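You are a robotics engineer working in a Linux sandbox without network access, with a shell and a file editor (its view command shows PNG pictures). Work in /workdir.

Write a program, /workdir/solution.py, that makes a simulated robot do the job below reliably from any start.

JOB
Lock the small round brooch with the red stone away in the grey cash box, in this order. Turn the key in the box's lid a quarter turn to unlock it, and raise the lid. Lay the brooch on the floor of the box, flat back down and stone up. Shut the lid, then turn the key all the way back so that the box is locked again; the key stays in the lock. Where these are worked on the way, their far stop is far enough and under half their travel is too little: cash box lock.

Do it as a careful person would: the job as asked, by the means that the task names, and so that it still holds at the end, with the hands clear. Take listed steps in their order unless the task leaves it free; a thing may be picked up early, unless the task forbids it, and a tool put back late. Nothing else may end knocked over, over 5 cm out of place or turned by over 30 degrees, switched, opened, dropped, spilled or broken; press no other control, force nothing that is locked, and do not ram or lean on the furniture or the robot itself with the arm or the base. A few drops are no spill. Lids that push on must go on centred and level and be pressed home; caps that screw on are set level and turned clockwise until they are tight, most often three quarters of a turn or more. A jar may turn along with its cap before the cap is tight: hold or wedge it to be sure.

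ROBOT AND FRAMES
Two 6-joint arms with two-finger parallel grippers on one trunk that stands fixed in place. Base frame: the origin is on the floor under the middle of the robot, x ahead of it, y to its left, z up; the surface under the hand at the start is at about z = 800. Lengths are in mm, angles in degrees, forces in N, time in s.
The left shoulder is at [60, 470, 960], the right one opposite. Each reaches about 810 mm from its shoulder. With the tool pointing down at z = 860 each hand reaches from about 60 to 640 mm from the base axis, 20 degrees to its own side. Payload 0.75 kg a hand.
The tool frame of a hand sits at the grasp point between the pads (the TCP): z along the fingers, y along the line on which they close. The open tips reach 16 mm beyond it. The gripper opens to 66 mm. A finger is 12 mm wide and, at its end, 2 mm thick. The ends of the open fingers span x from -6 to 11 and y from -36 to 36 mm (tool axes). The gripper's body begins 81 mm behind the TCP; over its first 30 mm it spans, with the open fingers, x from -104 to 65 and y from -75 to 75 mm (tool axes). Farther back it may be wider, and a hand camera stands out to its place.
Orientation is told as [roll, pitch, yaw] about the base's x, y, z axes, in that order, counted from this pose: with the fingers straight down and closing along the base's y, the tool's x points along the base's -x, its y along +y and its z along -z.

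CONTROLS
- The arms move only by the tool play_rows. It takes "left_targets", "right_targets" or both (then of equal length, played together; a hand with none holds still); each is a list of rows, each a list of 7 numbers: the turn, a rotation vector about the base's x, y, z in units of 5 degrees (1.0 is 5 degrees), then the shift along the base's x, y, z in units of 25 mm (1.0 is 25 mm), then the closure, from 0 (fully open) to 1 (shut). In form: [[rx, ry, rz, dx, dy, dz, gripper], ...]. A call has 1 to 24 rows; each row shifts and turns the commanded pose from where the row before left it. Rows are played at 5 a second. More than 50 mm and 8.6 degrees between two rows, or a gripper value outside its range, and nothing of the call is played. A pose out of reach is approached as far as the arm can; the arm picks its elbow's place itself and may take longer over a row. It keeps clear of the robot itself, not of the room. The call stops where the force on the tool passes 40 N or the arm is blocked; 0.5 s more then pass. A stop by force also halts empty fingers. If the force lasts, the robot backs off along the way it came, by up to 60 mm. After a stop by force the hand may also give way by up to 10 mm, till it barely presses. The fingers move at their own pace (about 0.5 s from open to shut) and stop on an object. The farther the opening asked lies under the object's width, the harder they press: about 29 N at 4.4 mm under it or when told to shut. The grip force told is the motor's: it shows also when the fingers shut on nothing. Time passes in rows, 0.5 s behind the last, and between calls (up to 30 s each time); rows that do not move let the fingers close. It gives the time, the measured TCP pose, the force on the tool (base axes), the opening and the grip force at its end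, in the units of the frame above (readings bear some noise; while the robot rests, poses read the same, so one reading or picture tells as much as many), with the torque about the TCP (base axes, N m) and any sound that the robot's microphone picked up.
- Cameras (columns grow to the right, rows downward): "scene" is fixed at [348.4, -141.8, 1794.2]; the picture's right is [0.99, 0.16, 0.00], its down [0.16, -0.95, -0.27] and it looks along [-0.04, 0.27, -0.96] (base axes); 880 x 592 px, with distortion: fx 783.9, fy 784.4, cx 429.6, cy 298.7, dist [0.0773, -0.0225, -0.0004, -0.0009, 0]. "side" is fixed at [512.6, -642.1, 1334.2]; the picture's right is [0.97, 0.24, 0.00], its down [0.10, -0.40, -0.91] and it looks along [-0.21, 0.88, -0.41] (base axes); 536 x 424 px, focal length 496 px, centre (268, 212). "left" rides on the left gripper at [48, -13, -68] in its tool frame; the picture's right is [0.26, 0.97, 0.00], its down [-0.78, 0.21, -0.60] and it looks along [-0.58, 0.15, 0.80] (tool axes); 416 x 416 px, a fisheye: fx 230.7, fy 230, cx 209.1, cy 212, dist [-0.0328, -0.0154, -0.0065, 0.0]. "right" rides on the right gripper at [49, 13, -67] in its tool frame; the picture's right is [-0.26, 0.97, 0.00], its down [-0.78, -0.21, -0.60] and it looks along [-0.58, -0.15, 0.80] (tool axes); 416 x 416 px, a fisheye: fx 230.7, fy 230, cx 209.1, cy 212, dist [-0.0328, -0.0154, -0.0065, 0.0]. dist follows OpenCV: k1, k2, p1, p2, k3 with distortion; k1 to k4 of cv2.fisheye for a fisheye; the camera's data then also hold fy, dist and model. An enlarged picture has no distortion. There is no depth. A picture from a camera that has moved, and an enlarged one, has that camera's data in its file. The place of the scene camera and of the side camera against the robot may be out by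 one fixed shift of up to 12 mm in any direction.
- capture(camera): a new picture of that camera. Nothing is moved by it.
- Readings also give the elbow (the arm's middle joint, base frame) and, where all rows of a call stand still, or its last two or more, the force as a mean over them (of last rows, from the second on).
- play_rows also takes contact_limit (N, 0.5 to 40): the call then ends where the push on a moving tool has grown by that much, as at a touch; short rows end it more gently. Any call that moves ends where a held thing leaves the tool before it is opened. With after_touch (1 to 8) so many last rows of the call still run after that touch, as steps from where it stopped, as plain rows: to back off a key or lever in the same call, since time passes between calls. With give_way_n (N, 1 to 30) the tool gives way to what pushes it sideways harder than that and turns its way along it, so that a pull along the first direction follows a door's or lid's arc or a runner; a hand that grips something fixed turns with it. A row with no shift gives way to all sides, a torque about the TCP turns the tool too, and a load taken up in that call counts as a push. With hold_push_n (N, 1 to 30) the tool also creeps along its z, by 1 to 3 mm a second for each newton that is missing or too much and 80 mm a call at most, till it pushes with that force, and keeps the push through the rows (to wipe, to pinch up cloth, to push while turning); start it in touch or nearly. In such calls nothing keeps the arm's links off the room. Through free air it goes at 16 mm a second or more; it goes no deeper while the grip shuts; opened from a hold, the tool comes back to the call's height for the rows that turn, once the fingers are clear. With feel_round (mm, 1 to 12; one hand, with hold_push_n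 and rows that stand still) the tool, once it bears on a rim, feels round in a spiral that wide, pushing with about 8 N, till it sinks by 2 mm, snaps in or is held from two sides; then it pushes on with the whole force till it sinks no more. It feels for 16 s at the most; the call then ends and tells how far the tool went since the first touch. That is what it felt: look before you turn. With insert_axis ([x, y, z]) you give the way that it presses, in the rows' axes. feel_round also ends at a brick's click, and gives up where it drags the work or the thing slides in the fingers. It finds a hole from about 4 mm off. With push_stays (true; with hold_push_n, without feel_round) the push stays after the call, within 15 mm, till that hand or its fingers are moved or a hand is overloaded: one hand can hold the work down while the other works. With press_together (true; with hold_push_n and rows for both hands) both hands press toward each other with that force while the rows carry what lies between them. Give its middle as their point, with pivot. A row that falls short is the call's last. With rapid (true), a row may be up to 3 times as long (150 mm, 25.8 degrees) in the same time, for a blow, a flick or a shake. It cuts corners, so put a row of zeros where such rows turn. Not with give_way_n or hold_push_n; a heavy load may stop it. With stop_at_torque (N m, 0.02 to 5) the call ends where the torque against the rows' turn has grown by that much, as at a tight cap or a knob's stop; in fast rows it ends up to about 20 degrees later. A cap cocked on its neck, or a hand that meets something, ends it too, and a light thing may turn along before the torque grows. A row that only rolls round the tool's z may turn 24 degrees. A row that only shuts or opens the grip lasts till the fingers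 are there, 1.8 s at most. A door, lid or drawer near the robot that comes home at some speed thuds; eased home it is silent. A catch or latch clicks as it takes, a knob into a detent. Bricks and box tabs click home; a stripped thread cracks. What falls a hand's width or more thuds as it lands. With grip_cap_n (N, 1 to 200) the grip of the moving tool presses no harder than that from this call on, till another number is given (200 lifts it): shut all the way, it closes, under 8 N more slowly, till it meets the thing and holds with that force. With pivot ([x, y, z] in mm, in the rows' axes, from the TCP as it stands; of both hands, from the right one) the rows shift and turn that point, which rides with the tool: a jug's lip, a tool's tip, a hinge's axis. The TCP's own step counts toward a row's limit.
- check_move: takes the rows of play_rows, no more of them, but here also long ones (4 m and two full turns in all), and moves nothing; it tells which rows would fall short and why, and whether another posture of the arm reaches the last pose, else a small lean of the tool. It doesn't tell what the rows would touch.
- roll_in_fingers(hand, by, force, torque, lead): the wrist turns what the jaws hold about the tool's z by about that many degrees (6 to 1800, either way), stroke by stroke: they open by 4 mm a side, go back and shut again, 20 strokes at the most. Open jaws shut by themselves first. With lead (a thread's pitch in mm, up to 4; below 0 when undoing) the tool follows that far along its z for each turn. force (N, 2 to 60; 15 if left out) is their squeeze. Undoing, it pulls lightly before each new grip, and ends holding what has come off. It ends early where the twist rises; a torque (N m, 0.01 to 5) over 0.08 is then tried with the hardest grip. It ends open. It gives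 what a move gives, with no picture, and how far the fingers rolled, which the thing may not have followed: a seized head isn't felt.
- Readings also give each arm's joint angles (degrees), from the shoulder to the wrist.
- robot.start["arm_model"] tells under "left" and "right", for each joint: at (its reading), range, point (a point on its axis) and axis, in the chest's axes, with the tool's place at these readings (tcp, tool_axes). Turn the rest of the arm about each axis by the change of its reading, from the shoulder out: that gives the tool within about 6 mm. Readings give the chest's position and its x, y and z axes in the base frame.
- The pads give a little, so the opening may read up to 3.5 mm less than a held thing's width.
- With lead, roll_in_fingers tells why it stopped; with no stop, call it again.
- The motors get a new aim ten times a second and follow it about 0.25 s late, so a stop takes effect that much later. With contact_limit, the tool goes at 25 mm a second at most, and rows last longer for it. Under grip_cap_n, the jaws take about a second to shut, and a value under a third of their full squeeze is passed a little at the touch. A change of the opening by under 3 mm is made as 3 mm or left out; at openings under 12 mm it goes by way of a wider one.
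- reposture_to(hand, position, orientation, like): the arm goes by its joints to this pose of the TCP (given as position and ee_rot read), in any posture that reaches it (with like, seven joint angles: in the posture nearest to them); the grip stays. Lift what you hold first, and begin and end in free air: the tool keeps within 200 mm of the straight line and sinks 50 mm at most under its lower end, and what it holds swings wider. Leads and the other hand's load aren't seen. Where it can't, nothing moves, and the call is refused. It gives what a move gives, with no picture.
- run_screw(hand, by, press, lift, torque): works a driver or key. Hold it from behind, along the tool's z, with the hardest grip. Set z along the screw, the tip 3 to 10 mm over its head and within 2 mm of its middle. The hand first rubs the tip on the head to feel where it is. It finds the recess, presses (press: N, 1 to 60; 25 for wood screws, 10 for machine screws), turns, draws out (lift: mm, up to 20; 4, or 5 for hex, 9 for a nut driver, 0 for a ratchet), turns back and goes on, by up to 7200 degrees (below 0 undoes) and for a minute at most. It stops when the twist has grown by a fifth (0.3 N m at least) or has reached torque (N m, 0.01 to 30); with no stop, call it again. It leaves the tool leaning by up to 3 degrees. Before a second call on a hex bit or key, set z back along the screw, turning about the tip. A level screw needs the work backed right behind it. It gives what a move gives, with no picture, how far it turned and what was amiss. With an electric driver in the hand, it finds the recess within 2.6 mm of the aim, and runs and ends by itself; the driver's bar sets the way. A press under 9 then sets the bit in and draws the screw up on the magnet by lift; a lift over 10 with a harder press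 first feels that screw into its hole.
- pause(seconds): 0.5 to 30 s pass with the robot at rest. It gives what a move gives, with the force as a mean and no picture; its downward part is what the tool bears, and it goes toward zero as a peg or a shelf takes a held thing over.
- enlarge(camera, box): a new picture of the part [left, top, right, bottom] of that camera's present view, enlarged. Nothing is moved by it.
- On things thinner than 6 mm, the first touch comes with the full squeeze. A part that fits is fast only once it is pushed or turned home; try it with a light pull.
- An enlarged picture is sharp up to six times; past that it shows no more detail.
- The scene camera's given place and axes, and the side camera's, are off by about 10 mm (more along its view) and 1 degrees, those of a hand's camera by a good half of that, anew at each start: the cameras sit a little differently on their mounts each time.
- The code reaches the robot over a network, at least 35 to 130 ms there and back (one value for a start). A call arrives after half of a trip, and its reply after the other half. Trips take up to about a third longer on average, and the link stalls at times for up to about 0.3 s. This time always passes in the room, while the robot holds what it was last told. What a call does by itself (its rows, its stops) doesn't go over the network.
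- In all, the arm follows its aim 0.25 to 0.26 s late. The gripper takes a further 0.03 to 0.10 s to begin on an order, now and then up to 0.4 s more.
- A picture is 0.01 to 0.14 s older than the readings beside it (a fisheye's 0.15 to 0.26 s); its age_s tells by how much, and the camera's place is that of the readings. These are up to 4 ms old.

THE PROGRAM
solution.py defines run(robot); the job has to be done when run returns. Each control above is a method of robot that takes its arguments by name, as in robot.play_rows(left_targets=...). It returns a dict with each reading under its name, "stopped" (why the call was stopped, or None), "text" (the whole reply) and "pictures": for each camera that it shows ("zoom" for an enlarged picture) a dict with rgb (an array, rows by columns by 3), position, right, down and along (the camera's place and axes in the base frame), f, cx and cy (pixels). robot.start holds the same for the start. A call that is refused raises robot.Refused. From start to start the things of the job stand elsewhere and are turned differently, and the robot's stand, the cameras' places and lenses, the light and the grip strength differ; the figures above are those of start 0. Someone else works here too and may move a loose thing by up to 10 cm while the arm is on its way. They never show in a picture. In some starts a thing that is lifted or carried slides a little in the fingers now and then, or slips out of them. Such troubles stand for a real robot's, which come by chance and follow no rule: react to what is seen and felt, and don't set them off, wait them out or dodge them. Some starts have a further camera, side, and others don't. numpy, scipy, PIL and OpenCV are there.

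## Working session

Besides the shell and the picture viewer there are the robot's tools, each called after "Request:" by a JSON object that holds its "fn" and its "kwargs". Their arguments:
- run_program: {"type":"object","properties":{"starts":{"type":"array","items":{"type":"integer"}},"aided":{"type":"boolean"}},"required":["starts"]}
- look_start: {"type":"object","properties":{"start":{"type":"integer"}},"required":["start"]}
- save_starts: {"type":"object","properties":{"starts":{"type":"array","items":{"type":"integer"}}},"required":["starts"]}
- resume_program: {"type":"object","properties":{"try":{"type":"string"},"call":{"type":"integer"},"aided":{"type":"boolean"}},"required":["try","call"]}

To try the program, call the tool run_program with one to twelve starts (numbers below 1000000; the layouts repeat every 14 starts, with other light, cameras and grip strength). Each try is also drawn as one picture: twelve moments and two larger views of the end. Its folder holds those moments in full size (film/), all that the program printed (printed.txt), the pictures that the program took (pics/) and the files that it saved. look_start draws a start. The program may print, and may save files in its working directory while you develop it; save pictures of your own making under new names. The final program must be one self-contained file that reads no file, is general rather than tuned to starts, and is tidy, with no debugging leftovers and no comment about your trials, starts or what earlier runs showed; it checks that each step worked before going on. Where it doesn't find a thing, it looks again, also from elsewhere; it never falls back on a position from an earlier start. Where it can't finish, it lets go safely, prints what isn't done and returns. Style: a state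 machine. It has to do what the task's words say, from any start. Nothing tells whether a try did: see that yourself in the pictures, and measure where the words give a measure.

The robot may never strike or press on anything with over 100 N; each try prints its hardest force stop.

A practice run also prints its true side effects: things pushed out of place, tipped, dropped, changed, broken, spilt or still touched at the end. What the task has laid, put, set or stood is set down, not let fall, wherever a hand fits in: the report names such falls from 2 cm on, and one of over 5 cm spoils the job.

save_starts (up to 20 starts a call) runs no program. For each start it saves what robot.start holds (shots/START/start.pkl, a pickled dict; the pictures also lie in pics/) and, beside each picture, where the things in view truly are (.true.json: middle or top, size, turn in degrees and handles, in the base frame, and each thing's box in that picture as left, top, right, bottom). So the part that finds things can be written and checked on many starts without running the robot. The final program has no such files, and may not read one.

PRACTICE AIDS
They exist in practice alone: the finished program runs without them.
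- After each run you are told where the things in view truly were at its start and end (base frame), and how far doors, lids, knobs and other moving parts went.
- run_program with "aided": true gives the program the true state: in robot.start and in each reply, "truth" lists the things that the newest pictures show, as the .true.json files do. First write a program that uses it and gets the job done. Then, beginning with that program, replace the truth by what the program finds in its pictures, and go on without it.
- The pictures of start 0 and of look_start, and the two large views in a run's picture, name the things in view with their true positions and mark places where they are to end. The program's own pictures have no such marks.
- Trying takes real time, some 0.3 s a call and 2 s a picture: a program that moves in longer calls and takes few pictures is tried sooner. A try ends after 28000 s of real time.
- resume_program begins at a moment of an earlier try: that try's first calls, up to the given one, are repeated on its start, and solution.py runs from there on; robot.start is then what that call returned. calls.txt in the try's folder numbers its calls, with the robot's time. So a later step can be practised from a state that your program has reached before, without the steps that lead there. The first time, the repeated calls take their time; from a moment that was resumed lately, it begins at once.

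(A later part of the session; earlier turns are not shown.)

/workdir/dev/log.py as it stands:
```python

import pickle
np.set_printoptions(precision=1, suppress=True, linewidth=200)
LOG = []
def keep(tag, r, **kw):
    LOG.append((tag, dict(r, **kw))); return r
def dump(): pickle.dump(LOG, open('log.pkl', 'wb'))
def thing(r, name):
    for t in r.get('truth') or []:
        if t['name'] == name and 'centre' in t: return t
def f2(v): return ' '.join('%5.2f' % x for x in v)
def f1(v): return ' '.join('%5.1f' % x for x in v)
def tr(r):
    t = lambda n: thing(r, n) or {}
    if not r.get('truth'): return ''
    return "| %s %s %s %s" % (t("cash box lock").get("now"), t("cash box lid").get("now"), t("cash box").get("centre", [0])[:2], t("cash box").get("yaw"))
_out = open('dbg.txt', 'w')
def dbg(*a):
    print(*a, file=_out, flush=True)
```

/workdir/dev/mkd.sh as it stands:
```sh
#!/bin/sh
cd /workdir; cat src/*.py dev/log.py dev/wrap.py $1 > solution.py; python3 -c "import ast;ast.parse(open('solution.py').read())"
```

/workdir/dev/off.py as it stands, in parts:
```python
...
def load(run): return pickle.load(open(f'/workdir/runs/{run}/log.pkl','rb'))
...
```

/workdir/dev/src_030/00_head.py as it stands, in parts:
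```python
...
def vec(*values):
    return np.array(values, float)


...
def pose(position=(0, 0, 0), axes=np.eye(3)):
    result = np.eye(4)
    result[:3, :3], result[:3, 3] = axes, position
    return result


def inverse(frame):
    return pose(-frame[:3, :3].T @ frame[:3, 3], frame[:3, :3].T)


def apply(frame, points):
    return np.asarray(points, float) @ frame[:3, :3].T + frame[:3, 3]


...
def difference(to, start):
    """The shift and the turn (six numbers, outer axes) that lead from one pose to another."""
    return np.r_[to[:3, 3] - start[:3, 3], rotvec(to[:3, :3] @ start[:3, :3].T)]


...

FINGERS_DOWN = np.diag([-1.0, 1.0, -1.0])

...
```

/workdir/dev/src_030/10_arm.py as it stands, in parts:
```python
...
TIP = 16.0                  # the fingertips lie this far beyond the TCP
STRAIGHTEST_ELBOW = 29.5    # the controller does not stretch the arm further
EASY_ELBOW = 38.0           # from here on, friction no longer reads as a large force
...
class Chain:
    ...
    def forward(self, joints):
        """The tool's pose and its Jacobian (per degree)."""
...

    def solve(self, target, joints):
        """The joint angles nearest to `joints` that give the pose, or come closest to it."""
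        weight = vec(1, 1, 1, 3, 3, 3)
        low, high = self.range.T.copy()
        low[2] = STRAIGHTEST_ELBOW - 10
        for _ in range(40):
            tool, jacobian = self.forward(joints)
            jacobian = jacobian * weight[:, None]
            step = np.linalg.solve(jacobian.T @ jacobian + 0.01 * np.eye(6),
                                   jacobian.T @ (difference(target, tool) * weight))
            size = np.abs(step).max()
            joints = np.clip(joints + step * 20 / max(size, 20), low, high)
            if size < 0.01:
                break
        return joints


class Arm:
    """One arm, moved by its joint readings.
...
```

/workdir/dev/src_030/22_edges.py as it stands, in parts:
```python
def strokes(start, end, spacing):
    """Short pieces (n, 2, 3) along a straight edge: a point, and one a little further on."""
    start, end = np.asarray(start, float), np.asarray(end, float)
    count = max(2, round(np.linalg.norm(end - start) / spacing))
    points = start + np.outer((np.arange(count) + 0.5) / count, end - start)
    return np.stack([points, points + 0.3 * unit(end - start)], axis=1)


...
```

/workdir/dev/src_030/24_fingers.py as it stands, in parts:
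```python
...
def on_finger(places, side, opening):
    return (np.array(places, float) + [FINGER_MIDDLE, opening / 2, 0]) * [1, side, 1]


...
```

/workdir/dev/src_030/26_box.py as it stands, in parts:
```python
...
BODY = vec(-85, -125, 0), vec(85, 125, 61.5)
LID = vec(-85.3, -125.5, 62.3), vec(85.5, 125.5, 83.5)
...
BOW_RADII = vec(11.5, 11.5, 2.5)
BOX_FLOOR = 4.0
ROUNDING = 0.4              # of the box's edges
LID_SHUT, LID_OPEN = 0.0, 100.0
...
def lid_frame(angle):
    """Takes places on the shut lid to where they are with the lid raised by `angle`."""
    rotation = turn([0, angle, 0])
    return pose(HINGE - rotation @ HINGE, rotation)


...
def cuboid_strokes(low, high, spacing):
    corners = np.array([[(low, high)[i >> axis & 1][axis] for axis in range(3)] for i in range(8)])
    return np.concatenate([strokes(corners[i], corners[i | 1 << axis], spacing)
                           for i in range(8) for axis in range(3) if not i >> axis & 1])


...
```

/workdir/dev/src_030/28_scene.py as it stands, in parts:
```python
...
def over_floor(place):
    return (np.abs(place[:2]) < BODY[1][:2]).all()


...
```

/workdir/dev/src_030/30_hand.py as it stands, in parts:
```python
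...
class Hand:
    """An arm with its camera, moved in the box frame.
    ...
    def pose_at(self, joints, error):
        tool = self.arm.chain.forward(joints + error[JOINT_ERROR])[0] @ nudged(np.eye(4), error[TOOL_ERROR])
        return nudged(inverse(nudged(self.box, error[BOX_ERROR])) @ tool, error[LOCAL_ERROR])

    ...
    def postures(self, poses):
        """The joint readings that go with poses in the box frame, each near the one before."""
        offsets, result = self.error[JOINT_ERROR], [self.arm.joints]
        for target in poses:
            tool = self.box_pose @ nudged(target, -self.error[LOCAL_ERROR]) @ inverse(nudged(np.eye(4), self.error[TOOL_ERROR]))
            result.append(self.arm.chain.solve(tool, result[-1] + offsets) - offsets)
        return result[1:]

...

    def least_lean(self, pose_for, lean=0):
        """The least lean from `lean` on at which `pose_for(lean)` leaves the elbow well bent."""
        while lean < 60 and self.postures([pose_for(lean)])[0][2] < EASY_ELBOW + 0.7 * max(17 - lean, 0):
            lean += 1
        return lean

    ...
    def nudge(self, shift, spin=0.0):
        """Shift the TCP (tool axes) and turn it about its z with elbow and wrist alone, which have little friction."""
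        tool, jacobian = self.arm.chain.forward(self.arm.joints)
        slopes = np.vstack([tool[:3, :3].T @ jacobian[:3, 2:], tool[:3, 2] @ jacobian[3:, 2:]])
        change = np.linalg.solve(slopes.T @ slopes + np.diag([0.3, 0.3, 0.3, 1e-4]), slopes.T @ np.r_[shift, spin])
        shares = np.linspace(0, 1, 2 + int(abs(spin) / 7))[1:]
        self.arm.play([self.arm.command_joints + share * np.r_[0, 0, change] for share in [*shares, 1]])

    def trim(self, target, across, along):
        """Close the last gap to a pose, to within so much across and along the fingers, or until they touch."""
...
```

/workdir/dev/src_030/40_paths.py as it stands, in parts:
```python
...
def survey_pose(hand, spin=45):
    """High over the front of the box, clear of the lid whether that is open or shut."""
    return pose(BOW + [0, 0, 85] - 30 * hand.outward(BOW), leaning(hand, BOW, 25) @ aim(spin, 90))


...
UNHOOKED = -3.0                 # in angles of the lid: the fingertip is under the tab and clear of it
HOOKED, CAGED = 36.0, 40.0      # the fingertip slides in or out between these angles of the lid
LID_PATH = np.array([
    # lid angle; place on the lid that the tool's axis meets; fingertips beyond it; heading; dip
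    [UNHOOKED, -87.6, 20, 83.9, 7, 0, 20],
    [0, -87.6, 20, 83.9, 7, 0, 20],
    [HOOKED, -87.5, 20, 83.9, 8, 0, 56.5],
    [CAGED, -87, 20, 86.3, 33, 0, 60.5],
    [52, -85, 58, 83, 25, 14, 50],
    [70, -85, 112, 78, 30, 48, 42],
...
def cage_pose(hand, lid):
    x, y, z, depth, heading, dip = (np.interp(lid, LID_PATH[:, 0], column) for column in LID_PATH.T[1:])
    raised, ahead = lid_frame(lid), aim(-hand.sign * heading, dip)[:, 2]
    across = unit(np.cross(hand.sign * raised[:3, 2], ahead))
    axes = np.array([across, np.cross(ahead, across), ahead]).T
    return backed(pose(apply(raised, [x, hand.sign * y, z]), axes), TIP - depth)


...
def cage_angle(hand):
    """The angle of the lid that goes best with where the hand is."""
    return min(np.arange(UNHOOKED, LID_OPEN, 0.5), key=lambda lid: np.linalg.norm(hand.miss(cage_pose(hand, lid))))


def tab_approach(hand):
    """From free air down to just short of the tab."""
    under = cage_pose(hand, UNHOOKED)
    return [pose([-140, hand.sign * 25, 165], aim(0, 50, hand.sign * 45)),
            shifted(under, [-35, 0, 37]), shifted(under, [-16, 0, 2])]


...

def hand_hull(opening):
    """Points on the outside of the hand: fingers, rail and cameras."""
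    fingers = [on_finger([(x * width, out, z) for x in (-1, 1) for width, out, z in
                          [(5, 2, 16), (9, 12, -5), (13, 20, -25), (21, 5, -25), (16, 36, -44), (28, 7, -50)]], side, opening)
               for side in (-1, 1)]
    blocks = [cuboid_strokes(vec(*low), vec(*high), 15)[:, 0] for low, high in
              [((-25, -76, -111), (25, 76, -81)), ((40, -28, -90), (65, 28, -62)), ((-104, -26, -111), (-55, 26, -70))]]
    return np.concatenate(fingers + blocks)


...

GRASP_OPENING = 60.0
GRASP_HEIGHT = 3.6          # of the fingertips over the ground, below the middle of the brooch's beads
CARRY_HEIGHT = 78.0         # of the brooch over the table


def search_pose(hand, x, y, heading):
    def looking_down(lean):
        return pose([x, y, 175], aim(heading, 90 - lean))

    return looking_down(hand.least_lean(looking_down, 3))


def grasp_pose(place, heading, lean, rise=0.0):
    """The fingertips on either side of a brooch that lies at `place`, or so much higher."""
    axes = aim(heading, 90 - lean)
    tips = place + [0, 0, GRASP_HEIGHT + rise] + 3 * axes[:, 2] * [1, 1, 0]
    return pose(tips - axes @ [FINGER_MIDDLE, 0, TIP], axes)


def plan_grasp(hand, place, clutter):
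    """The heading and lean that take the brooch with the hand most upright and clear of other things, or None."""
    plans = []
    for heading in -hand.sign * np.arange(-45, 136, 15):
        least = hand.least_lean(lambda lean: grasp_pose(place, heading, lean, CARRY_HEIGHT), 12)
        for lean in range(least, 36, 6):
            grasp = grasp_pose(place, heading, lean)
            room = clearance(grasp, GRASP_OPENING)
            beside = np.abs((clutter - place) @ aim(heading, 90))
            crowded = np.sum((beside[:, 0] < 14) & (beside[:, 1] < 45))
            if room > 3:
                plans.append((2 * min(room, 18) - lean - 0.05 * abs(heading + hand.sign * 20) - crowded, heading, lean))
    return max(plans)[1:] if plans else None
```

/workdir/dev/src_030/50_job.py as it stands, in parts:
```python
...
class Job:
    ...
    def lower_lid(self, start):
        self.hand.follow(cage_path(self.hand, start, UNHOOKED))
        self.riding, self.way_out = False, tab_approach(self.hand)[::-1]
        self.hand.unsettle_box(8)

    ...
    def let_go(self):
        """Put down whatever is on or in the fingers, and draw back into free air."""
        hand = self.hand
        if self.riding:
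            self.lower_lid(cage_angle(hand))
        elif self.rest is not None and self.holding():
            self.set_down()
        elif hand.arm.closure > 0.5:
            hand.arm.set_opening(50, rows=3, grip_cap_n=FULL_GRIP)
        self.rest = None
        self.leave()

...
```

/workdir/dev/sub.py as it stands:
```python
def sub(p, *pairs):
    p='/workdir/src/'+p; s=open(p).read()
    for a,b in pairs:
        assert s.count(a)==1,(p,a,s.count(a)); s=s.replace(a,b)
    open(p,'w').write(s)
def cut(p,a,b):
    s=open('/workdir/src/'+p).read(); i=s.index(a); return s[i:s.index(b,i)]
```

```bash
cd /workdir; python3 - <<'EOF'
exec(open('dev/sub.py').read())
sub('10_arm.py',
('''    def solve(self, target, joints):
        """The joint angles nearest to `joints` that give the pose, or come closest to it."""
        weight = vec(1, 1, 1, 3, 3, 3)
        low, high = self.range.T.copy()
        low[2] = STRAIGHTEST_ELBOW - 10
        for _ in range(40):
            tool, jacobian = self.forward(joints)
            jacobian = jacobian * weight[:, None]
            step = np.linalg.solve(jacobian.T @ jacobian + 0.01 * np.eye(6),
                                   jacobian.T @ (difference(target, tool) * weight))
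            size = np.abs(step).max()
''','''    def solve(self, target, joints, straightest_elbow=10.0):
        """The joint angles nearest to `joints` that give the pose, or come closest to it."""
        weight = vec(1, 1, 1, 3, 3, 3)
        low, high = self.range.T.copy()
        low[2] = straightest_elbow
        for _ in range(40):
            tool, jacobian = self.forward(joints)
            slopes, miss = jacobian * weight[:, None], difference(target, tool) * weight
            step = damped_solution(slopes, miss, 0.01)
            free = np.where(step > 0, joints < high, joints > low)
            step = damped_solution(slopes * free, miss, 0.01)
            size = np.abs(step).max()
'''))
sub('00_head.py',('''FINGERS_DOWN = np.diag''','''def damped_solution(slopes, miss, damping):
    """The step that best makes up for `miss`, with each of its numbers held back by `damping`."""
    return np.linalg.solve(slopes.T @ slopes + damping * np.eye(slopes.shape[1]), slopes.T @ miss)


FINGERS_DOWN = np.diag'''))
sub('30_hand.py',
('''self.arm.chain.solve(tool, result[-1] + offsets) - offsets)''','''self.arm.chain.solve(tool, result[-1] + offsets, STRAIGHTEST_ELBOW + 1 + offsets[2]) - offsets)'''),
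('''np.linalg.solve(slopes.T @ slopes + np.diag([0.3, 0.3, 0.3, 1e-4]), slopes.T @ np.r_[shift, spin])''','''damped_solution(slopes, np.r_[shift, spin], vec(0.3, 0.3, 0.3, 1e-4))'''))
EOF
cat > dev/t17.py <<'EOF'
exec(open('/workdir/dev/off.py').read())
import json
class R: pass
for s in (10,11,2,7):
    st=pickle.load(open(f'shots/{s}/start.pkl','rb')); c=[t for f in glob.glob(f'shots/{s}/pics/*.true.json') for t in json.load(open(f))['things'] if t['name']=='cash box'][0]['centre']
    R.start=st; arm=Arm(R,'left' if c[1]>0 else 'right'); H=Hand(arm,pose([c[0],c[1],800]))
    arm.joints=H.postures([survey_pose(H)]+tab_approach(H))[-1]
    for hd,y in ((0,20),(12,22),(20,24),(28,25)):
        LID_PATH[2,5]=hd*.9; LID_PATH[3,5]=hd; LID_PATH[2:4,2]=y
        Q=np.array(H.postures([cage_pose(H,a) for a in (-3,18,36,40,46,52,60,70,85,100)]))
        L=inverse(lid_frame(CAGED))@cage_pose(H,CAGED); a=L[:3,2]
        print(s,c,hd,'q3',Q[:,2].round(),'q6',Q[:,5].round(),'slope %.1f skew %.1f'%(np.degrees(np.arctan2(-a[2],a[0])),np.degrees(np.arctan2(a[1],a[0]))),'upper tip',apply(L,[3.5,H.sign*21,16]))
EOF
python3 dev/t17.py
```

```text
10 [546.0, 20.0, 830.0] 0 q3 [88. 77. 47. 32. 49. 60. 68. 68. 62. 52.] q6 [ 36.  -0. -34. -40. -39. -39. -51. -76. -85. -79.] slope 20.5 skew 0.0 upper tip [-48.7  23.5  94.4]
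10 [546.0, 20.0, 830.0] 12 q3 [88. 82. 56. 43. 53. 60. 68. 68. 62. 52.] q6 [ 36.  -1. -37. -43. -41. -39. -51. -76. -85. -79.] slope 21.0 skew -6.3 upper tip [-48.5  21.3  94.1]
10 [546.0, 20.0, 830.0] 20 q3 [88. 84. 60. 48. 55. 60. 68. 68. 62. 52.] q6 [ 36.  -1. -41. -47. -43. -39. -51. -76. -85. -79.] slope 22.0 skew -10.4 upper tip [-48.6  20.5  93.6]
10 [546.0, 20.0, 830.0] 28 q3 [88. 87. 63. 51. 57. 60. 68. 68. 62. 52.] q6 [ 36.  -2. -46. -51. -46. -39. -51. -76. -85. -79.] slope 23.5 skew -14.5 upper tip [-48.8  18.7  92.9]
11 [532.0, -30.0, 830.0] 0 q3 [92. 82. 56. 45. 57. 67. 74. 74. 68. 60.] q6 [ 39.   2. -31. -37. -37. -37. -50. -78. -88. -85.] slope 20.5 skew 0.0 upper tip [-48.7 -23.5  94.4]
11 [532.0, -30.0, 830.0] 12 q3 [92. 86. 63. 53. 60. 67. 74. 74. 68. 60.] q6 [ 39.   2. -35. -41. -40. -37. -50. -78. -88. -85.] slope 21.0 skew 6.3 upper tip [-48.5 -21.3  94.1]
11 [532.0, -30.0, 830.0] 20 q3 [92. 89. 67. 57. 62. 67. 74. 74. 68. 60.] q6 [ 39.   2. -39. -45. -42. -37. -50. -78. -88. -85.] slope 22.0 skew 10.4 upper tip [-48.6 -20.5  93.6]
11 [532.0, -30.0, 830.0] 28 q3 [92. 91. 70. 59. 64. 67. 74. 74. 68. 60.] q6 [ 39.   2. -45. -50. -44. -37. -50. -78. -88. -85.] slope 23.5 skew 14.5 upper tip [-48.8 -18.7  92.9]
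2 [550.0, 72.0, 830.0] 0 q3 [101.  90.  65.  55.  64.  73.  77.  75.  67.  57.] q6 [ 44.   4. -34. -40. -41. -42. -59. -86. -93. -85.] slope 20.5 skew 0.0 upper tip [-48.7  23.5  94.4]
2 [550.0, 72.0, 830.0] 12 q3 [101.  94.  71.  61.  67.  73.  77.  75.  67.  57.] q6 [ 44.   3. -39. -45. -44. -42. -59. -86. -93. -85.] slope 21.0 skew -6.3 upper tip [-48.5  21.3  94.1]
2 [550.0, 72.0, 830.0] 20 q3 [101.  96.  74.  64.  68.  73.  77.  75.  67.  57.] q6 [ 44.   3. -44. -49. -46. -42. -59. -86. -93. -85.] slope 22.0 skew -10.4 upper tip [-48.6  20.5  93.6]
2 [550.0, 72.0, 830.0] 28 q3 [101.  98.  76.  65.  70.  73.  77.  75.  67.  57.] q6 [ 44.   2. -50. -55. -49. -42. -59. -86. -93. -85.] slope 23.5 skew -14.5 upper tip [-48.8  18.7  92.9]
7 [500.0, -150.0, 830.0] 0 q3 [123. 114.  93.  87.  93.  98. 100.  96.  89.  81.] q6 [  58.   15.  -30.  -36.  -39.  -43.  -69. -103. -109. -101.] slope 20.5 skew 0.0 upper tip [-48.7 -23.5  94.4]
7 [500.0, -150.0, 830.0] 12 q3 [123. 117.  97.  90.  94.  98. 100.  96.  89.  81.] q6 [  58.   15.  -37.  -44.  -43.  -43.  -69. -103. -109. -101.] slope 21.0 skew 6.3 upper tip [-48.5 -21.3  94.1]
7 [500.0, -150.0, 830.0] 20 q3 [123. 119.  99.  92.  95.  98. 100.  96.  89.  81.] q6 [  58.   15.  -44.  -50.  -47.  -43.  -69. -103. -109. -101.] slope 22.0 skew 10.4 upper tip [-48.6 -20.5  93.6]
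7 [500.0, -150.0, 830.0] 28 q3 [123. 120. 100.  93.  96.  98. 100.  96.  89.  81.] q6 [  58.   16.  -52.  -58.  -51.  -43.  -69. -103. -109. -101.] slope 23.5 skew 14.5 upper tip [-48.8 -18.7  92.9]
```

```bash
cd /workdir; python3 - <<'EOF'
exec(open('dev/sub.py').read())
sub('40_paths.py',
('''    [HOOKED, -87.5, 20, 83.9, 8, 0, 56.5],
    [CAGED, -87, 20, 86.3, 33, 0, 60.5],
    [52, -85, 58, 83, 25, 14, 50],''','''    [HOOKED, -87.5, 20, 83.9, 9, 18, 55],
    [CAGED, -87, 20, 86.3, 33.5, 20, 59],
    [52, -85, 58, 83, 25.5, 20, 49],'''),
('''    fingers = [on_finger([(x * width, out, z) for x in (-1, 1) for width, out, z in
                          [(5, 2, 16), (9, 12, -5), (13, 20, -25), (21, 5, -25), (16, 36, -44), (28, 7, -50)]], side, opening)
               for side in (-1, 1)]
''','''    fingers = [strokes(*on_finger([vec(5, 2, TIP) * [edge, 1, 1], vec(*root) * [edge, 1, 1]], side, opening), 3)[:, 0]
               for side in (-1, 1) for edge in (-1, 1) for root in [(16, 33, -44), (30, 7, -54)]]
'''),
('''        least = hand.least_lean(lambda lean: grasp_pose(place, heading, lean, CARRY_HEIGHT), 12)
        for lean in range(least, 36, 6):''','''        least = hand.least_lean(lambda lean: grasp_pose(place, heading, lean, CARRY_HEIGHT), -4)
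        for lean in range(least, 36, 2):'''),
('''                plans.append((2 * min(room, 18) - lean - 0.05 * abs(heading + hand.sign * 20) - crowded, heading, lean))''',
'''                awkward = abs(lean - GRASP_LEAN) + 0.05 * abs(heading + hand.sign * 20)
                plans.append((2 * min(room, 18) - awkward - crowded, heading, lean))'''),
('''GRASP_OPENING = 60.0
''','''GRASP_OPENING = 60.0
GRASP_LEAN = 12             # keeps the hand clear of the box's wall and suits the reach into the box
'''),
('''"""The heading and lean that take the brooch with the hand most upright and clear of other things, or None."""''','''"""The heading and lean that take the brooch with the hand most at ease and clear of other things, or None."""'''))
EOF
cat > dev/t18.py <<'EOF'
exec(open('/workdir/dev/off.py').read())
import json
class R: pass
for s in (10,1,0):
    st=pickle.load(open(f'shots/{s}/start.pkl','rb')); c=[t for f in glob.glob(f'shots/{s}/pics/*.true.json') for t in json.load(open(f))['things'] if t['name']=='cash box'][0]['centre']
    R.start=st; arm=Arm(R,'left' if c[1]>0 else 'right'); H=Hand(arm,pose([c[0],c[1],800]))
    arm.joints=H.postures([survey_pose(H)])[-1]; t=time.time()
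    print(s,c)
    for y in (-160,-100,0,100,160):
        o=[]
        for x in (-220,-160,-135,-120,-108,-60,-52,-44,0,40):
            p=vec(x,y*H.sign,0); p[2]=4*over_floor(p); r=plan_grasp(H,p,np.zeros((0,3))); o.append('%9s'%('-' if r is None else '%d/%d'%(-H.sign*r[0],r[1])))
        print('%5d'%y,*o)
    print((time.time()-t)/50)
EOF
python3 dev/t18.py
```

```text
10 [546.0, 20.0, 830.0]
 -160     60/26     60/33         -         -         -         -         -         -         -         -
 -100     45/13     60/19     30/25     15/34         -         -         -         -         -         -
    0     15/12     15/13      0/12      0/12      0/20     75/16         -         -     75/30     30/34
  100     15/12     15/12     15/12      0/12      0/20     -15/6       0/2       0/8      0/12         -
  160     15/12     15/12     15/12     15/12     15/12     90/12     90/12     90/12     90/13     90/17
0.9476626443862916
1 [550.0, -124.0, 830.0]
 -160     15/12     30/12     30/15     15/20      0/30         -         -         -         -         -
 -100     15/12     15/13      0/12      0/12      0/20     75/16         -         -     75/31         -
    0     15/12     15/12     15/12      0/12      0/20     90/13       0/2       0/4     45/13      0/33
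  100     15/12     15/12     15/12      0/12      0/20     -15/6       0/2       0/8      0/12         -
  160     15/12     15/12     15/12     15/12     15/12     90/12     90/12     90/12     90/12     90/12
0.5139539670944214
0 [500.0, 53.0, 830.0]
 -160     60/14     60/19     30/27     30/29     30/34         -         -         -         -         -
 -100      0/12     15/12     15/13     15/17      0/23     75/21         -         -     75/33         -
    0     15/12     15/12     15/12      0/12      0/20     90/12       0/5       0/7     45/12     30/35
  100     15/12     15/12     15/12      0/12      0/20     -15/6       0/2       0/8      0/12         -
  160     15/12     15/12     15/12     15/12     15/12     90/12     90/12     90/12     90/12     90/12
0.6599005031585693
```

```bash
cd /workdir; python3 - <<'EOF'
exec(open('dev/sub.py').read())
s=open('src/40_paths.py').read()
a=s.index('def hand_hull'); b=s.index('def search_pose')
s=s[:a]+'''GRASP_OPENING = 60.0
GRASP_LEAN = 12             # keeps the hand clear of the box's wall and suits the reach into the box
GRASP_HEIGHT = 3.6          # of the fingertips over the ground, below the middle of the brooch's beads
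CARRY_HEIGHT = 78.0         # of the brooch over the table

# Points on the outside of the open hand: the edges of its fingers, and of its rail and camera blocks.
HAND_HULL = np.concatenate(
    [strokes(*on_finger(np.array([(5, 2, TIP), root]) * [edge, 1, 1], side, GRASP_OPENING), 3)[:, 0]
     for side in (-1, 1) for edge in (-1, 1) for root in [(16, 33, -44), (30, 7, -54)]] +
    [cuboid_strokes(vec(*low), vec(*high), 15)[:, 0] for low, high in
     [((-25, -76, -111), (25, 76, -81)), ((40, -28, -90), (65, 28, -62)), ((-104, -26, -111), (-55, 26, -70))]])


def gap_to_cuboid(points, low, high):
    return np.linalg.norm(np.maximum(np.maximum(low - points, points - high), 0), axis=-1)


def clearance(grasp, in_box):
    """How far the open hand keeps from the walls of the box and from its open lid."""
    points = apply(grasp, HAND_HULL)
    outside, over = (np.abs(points[:, :2]) - BODY[1][:2]).max(axis=1), points[:, 2] - BODY[1][2]
    walls = np.where(over > 0, np.hypot(outside, over), -outside - WALL if in_box else outside)
    return min(walls.min(), gap_to_cuboid(apply(inverse(lid_frame(LID_OPEN)), points), *LID).min())


'''+s[b:]
open('src/40_paths.py','w').write(s)
sub('40_paths.py',('clearance(grasp, GRASP_OPENING)','clearance(grasp, over_floor(place))'))
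sub('26_box.py',('BOX_FLOOR = 4.0\n','BOX_FLOOR, WALL = 4.0, 2.0  # thicknesses\n'))
EOF
python3 dev/t18.py
```

```text
10 [546.0, 20.0, 830.0]
 -160     60/26     60/33         -         -         -         -         -         -         -         -
 -100     45/13     60/19     30/25     15/34         -         -         -         -         -         -
    0     15/12     15/13      0/12      0/12      0/20         -         -         -     75/30     30/34
  100     15/12     15/12     15/12      0/12      0/20         -         -         -         -         -
  160     15/12     15/12     15/12     15/12     15/12     90/12     90/12     90/12     90/13     90/17
0.8912047624588013
1 [550.0, -124.0, 830.0]
 -160     15/12     30/12     30/15     15/20      0/30         -         -         -         -         -
 -100     15/12     15/13      0/12      0/12      0/20         -         -         -     75/31         -
    0     15/12     15/12     15/12      0/12      0/20         -       0/2       0/4     45/13      0/33
  100     15/12     15/12     15/12      0/12      0/20         -         -         -         -         -
  160     15/12     15/12     15/12     15/12     15/12     90/12     90/12     90/12     90/12     90/12
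0.3944258689880371
0 [500.0, 53.0, 830.0]
 -160     60/14     60/19     30/27     30/29     30/34         -         -         -         -         -
 -100      0/12     15/12     15/13     15/17      0/23         -         -         -     75/33         -
    0     15/12     15/12     15/12      0/12      0/20         -         -       0/7     45/12     30/35
  100     15/12     15/12     15/12      0/12      0/20         -         -         -         -         -
  160     15/12     15/12     15/12     15/12     15/12     90/12     90/12     90/12     90/12     90/12
0.514139461517334
```

```bash
cd /workdir; cat > dev/t19.py <<'EOF'
exec(open('/workdir/dev/off.py').read())
import json
class R: pass
for s in (10,11,2,0):
    st=pickle.load(open(f'shots/{s}/start.pkl','rb')); c=[t for f in glob.glob(f'shots/{s}/pics/*.true.json') for t in json.load(open(f))['things'] if t['name']=='cash box'][0]['centre']
    R.start=st; arm=Arm(R,'left' if c[1]>0 else 'right'); H=Hand(arm,pose([c[0],c[1],800]))
    arm.joints=H.postures([survey_pose(H)])[-1]; t=time.time()
    place,heading=vec(0,H.sign*22,4),-H.sign*58
    lean=H.least_lean(lambda lean: grasp_pose(place, heading, lean, 50), 12)
    g=grasp_pose(place,heading,lean); P=apply(g,HAND_HULL)
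    outside, over = (np.abs(P[:, :2]) - BODY[1][:2]).max(axis=1), P[:, 2] - BODY[1][2]
    w=np.where(over > 0, np.hypot(outside, over), -outside - WALL)
    print(s,c,'lay lean',lean,'room %.1f'%clearance(g,True),'wall %.1f'%w.min(),HAND_HULL[w.argmin()],P[w.argmin()],'q3',[H.postures([grasp_pose(place,heading,lean,r)])[0][2].round() for r in (0,50,74)])
    for y in (-40,-10,22,50,80):
        o=[]
        for x in (-55,-45,-35,-25,-15,-5,5,15):
            p=vec(x,y*H.sign,0); p[2]=4*over_floor(p); r=plan_grasp(H,p,np.zeros((0,3))); o.append('%9s'%('-' if r is None else '%d/%d/%d'%(-H.sign*r[0],r[1],clearance(grasp_pose(p,*r),True))))
        print('%5d'%y,*o)
EOF
python3 dev/t19.py
```

```text
10 [546.0, 20.0, 830.0] lay lean 21 room 11.8 wall 11.8 [ 19.3 -62.3 -42.7] [-71.2  18.4  56.7] q3 [np.float64(45.0), np.float64(40.0), np.float64(36.0)]
  -40         -         -         -         -         -         -  60/35/11         -
  -10         -         -         -         -         -   75/31/6  60/29/13  60/32/18
   22         -         -         -         -   90/28/5   60/21/6   45/22/8  45/24/14
   50         -         -    0/14/7    0/16/9   15/15/5   45/16/5  135/4/17 135/-1/14
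   80         -         -         -         -   90/14/3         -         -         -
11 [532.0, -30.0, 830.0] lay lean 16 room 14.0 wall 14.0 [ 19.3  62.3 -42.7] [-69.  -14.8  59.7] q3 [np.float64(45.0), np.float64(40.0), np.float64(36.0)]
  -40         -         -         -         -         -   75/32/6  60/30/13  60/32/18
  -10         -         -         -         -   90/28/5  90/32/15  75/28/17  60/27/22
   22         -         -    0/15/5   15/14/8   30/15/5   45/16/9  60/19/16  45/20/17
   50         -     0/7/6   0/11/11   0/11/12    0/13/9  45/12/11   45/14/8   0/21/10
   80         -         -         -         -   90/11/7   90/12/5   90/14/3         -
2 [550.0, 72.0, 830.0] lay lean 14 room 14.9 wall 14.9 [ 19.3 -62.3 -42.7] [-68.1  13.4  60.7] q3 [np.float64(47.0), np.float64(43.0), np.float64(39.0)]
  -40         -         -         -         -   90/32/5   60/24/5  60/26/14  60/29/22
  -10         -         -    0/16/5   15/16/6   30/16/4  90/28/15  60/21/16  45/22/18
   22         -     0/8/5   0/10/12   0/12/13 135/13/24 135/11/18  45/15/18  60/18/18
   50         -     0/4/9   0/10/12  -15/9/14  135/4/17  45/10/12  45/12/11 135/-4/18
   80         -         -         -         -   90/11/7    90/9/9   90/12/5         -
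0 [500.0, 53.0, 830.0] lay lean 12 room 17.5 wall 17.5 [ 18.8 -61.  -40.1] [-65.5  11.7  59.3] q3 [np.float64(58.0), np.float64(55.0), np.float64(52.0)]
  -40         -         -    0/17/4   15/16/6 105/29/14  90/23/15  60/19/17  45/21/19
  -10         -     0/9/4   0/10/12   0/12/13  30/11/11  45/13/13  60/14/19  60/16/17
   22     0/1/3    0/2/11    0/6/17    0/6/18   30/7/16  45/10/17  60/12/22  60/16/17
   50    0/-4/7    0/1/13   0/11/11  -15/9/14  -30/8/14 -45/11/16   60/6/17  60/10/11
   80         -         -         -         -   90/10/7   90/0/18   90/4/14   90/11/4
```

```bash
cd /workdir; python3 - <<'EOF'
exec(open('dev/sub.py').read())
sub('30_hand.py',
('''    def least_lean(self, pose_for, lean=0):
        """The least lean from `lean` on at which `pose_for(lean)` leaves the elbow well bent."""
        while lean < 60 and self.postures([pose_for(lean)])[0][2] < EASY_ELBOW + 0.7 * max(17 - lean, 0):
''','''    def reaches(self, target, elbow):
        """Whether the arm reaches a pose with its elbow bent by at least so much."""
        joints = self.postures([target])[0]
        return joints[2] >= elbow and np.linalg.norm(difference(self.pose_at(joints, self.error), target)) < 1

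    def least_lean(self, pose_for, lean=0):
        """The least lean from `lean` on at which `pose_for(lean)` leaves the elbow well bent."""
        while lean < 60 and not self.reaches(pose_for(lean), EASY_ELBOW + 0.7 * max(17 - lean, 0)):
'''))
sub('40_paths.py',('np.arange(-45, 136, 15)','np.arange(-45, 121, 15)'))
sub('50_job.py',('''            self.lower_lid(cage_angle(hand))
''','''            self.lower_lid(cage_angle(hand))
            hand.trim(cage_pose(hand, UNHOOKED), 4, 4)
'''))
EOF
python3 dev/t19.py | head -12; grep -n "least_lean" src/*.py
```

```text
10 [546.0, 20.0, 830.0] lay lean 21 room 11.8 wall 11.8 [ 19.3 -62.3 -42.7] [-71.2  18.4  56.7] q3 [np.float64(45.0), np.float64(40.0), np.float64(36.0)]
  -40         -         -         -         -         -         -  60/35/11         -
  -10         -         -         -         -         -   75/31/6  60/29/13  60/32/18
   22         -         -         -         -   90/28/5   60/21/6   45/22/8  45/24/14
   50         -         -    0/14/7    0/16/9   15/15/5   45/16/5         -    0/25/7
   80         -         -         -         -   90/14/3         -         -         -
11 [532.0, -30.0, 830.0] lay lean 16 room 14.0 wall 14.0 [ 19.3  62.3 -42.7] [-69.  -14.8  59.7] q3 [np.float64(45.0), np.float64(40.0), np.float64(36.0)]
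  -40         -         -         -         -         -   75/32/6  60/30/13  60/32/18
  -10         -         -         -         -   90/28/5  90/32/15  75/28/17  60/27/22
   22         -         -    0/15/5   15/14/8   30/15/5   45/16/9  60/19/16  45/20/17
   50         -     0/7/6   0/11/11   0/11/12    0/13/9  45/12/11   45/14/8   0/21/10
   80         -         -         -         -   90/11/7   90/12/5   90/14/3         -
src/30_hand.py:53:    def least_lean(self, pose_for, lean=0):
src/40_paths.py:111:    return looking_down(hand.least_lean(looking_down, 3))
src/40_paths.py:125:        least = hand.least_lean(lambda lean: grasp_pose(place, heading, lean, CARRY_HEIGHT), -4)
src/50_job.py:126:        lean = hand.least_lean(lambda lean: key_pose(hand, lean, UNLOCKED / 2))
src/50_job.py:300:        lean = hand.least_lean(lambda lean: grasp_pose(place, heading, lean, 50), min(self.plan[1], 20))
```

```bash
cd /workdir; dev/mkd.sh
```

```text
(no output)
```

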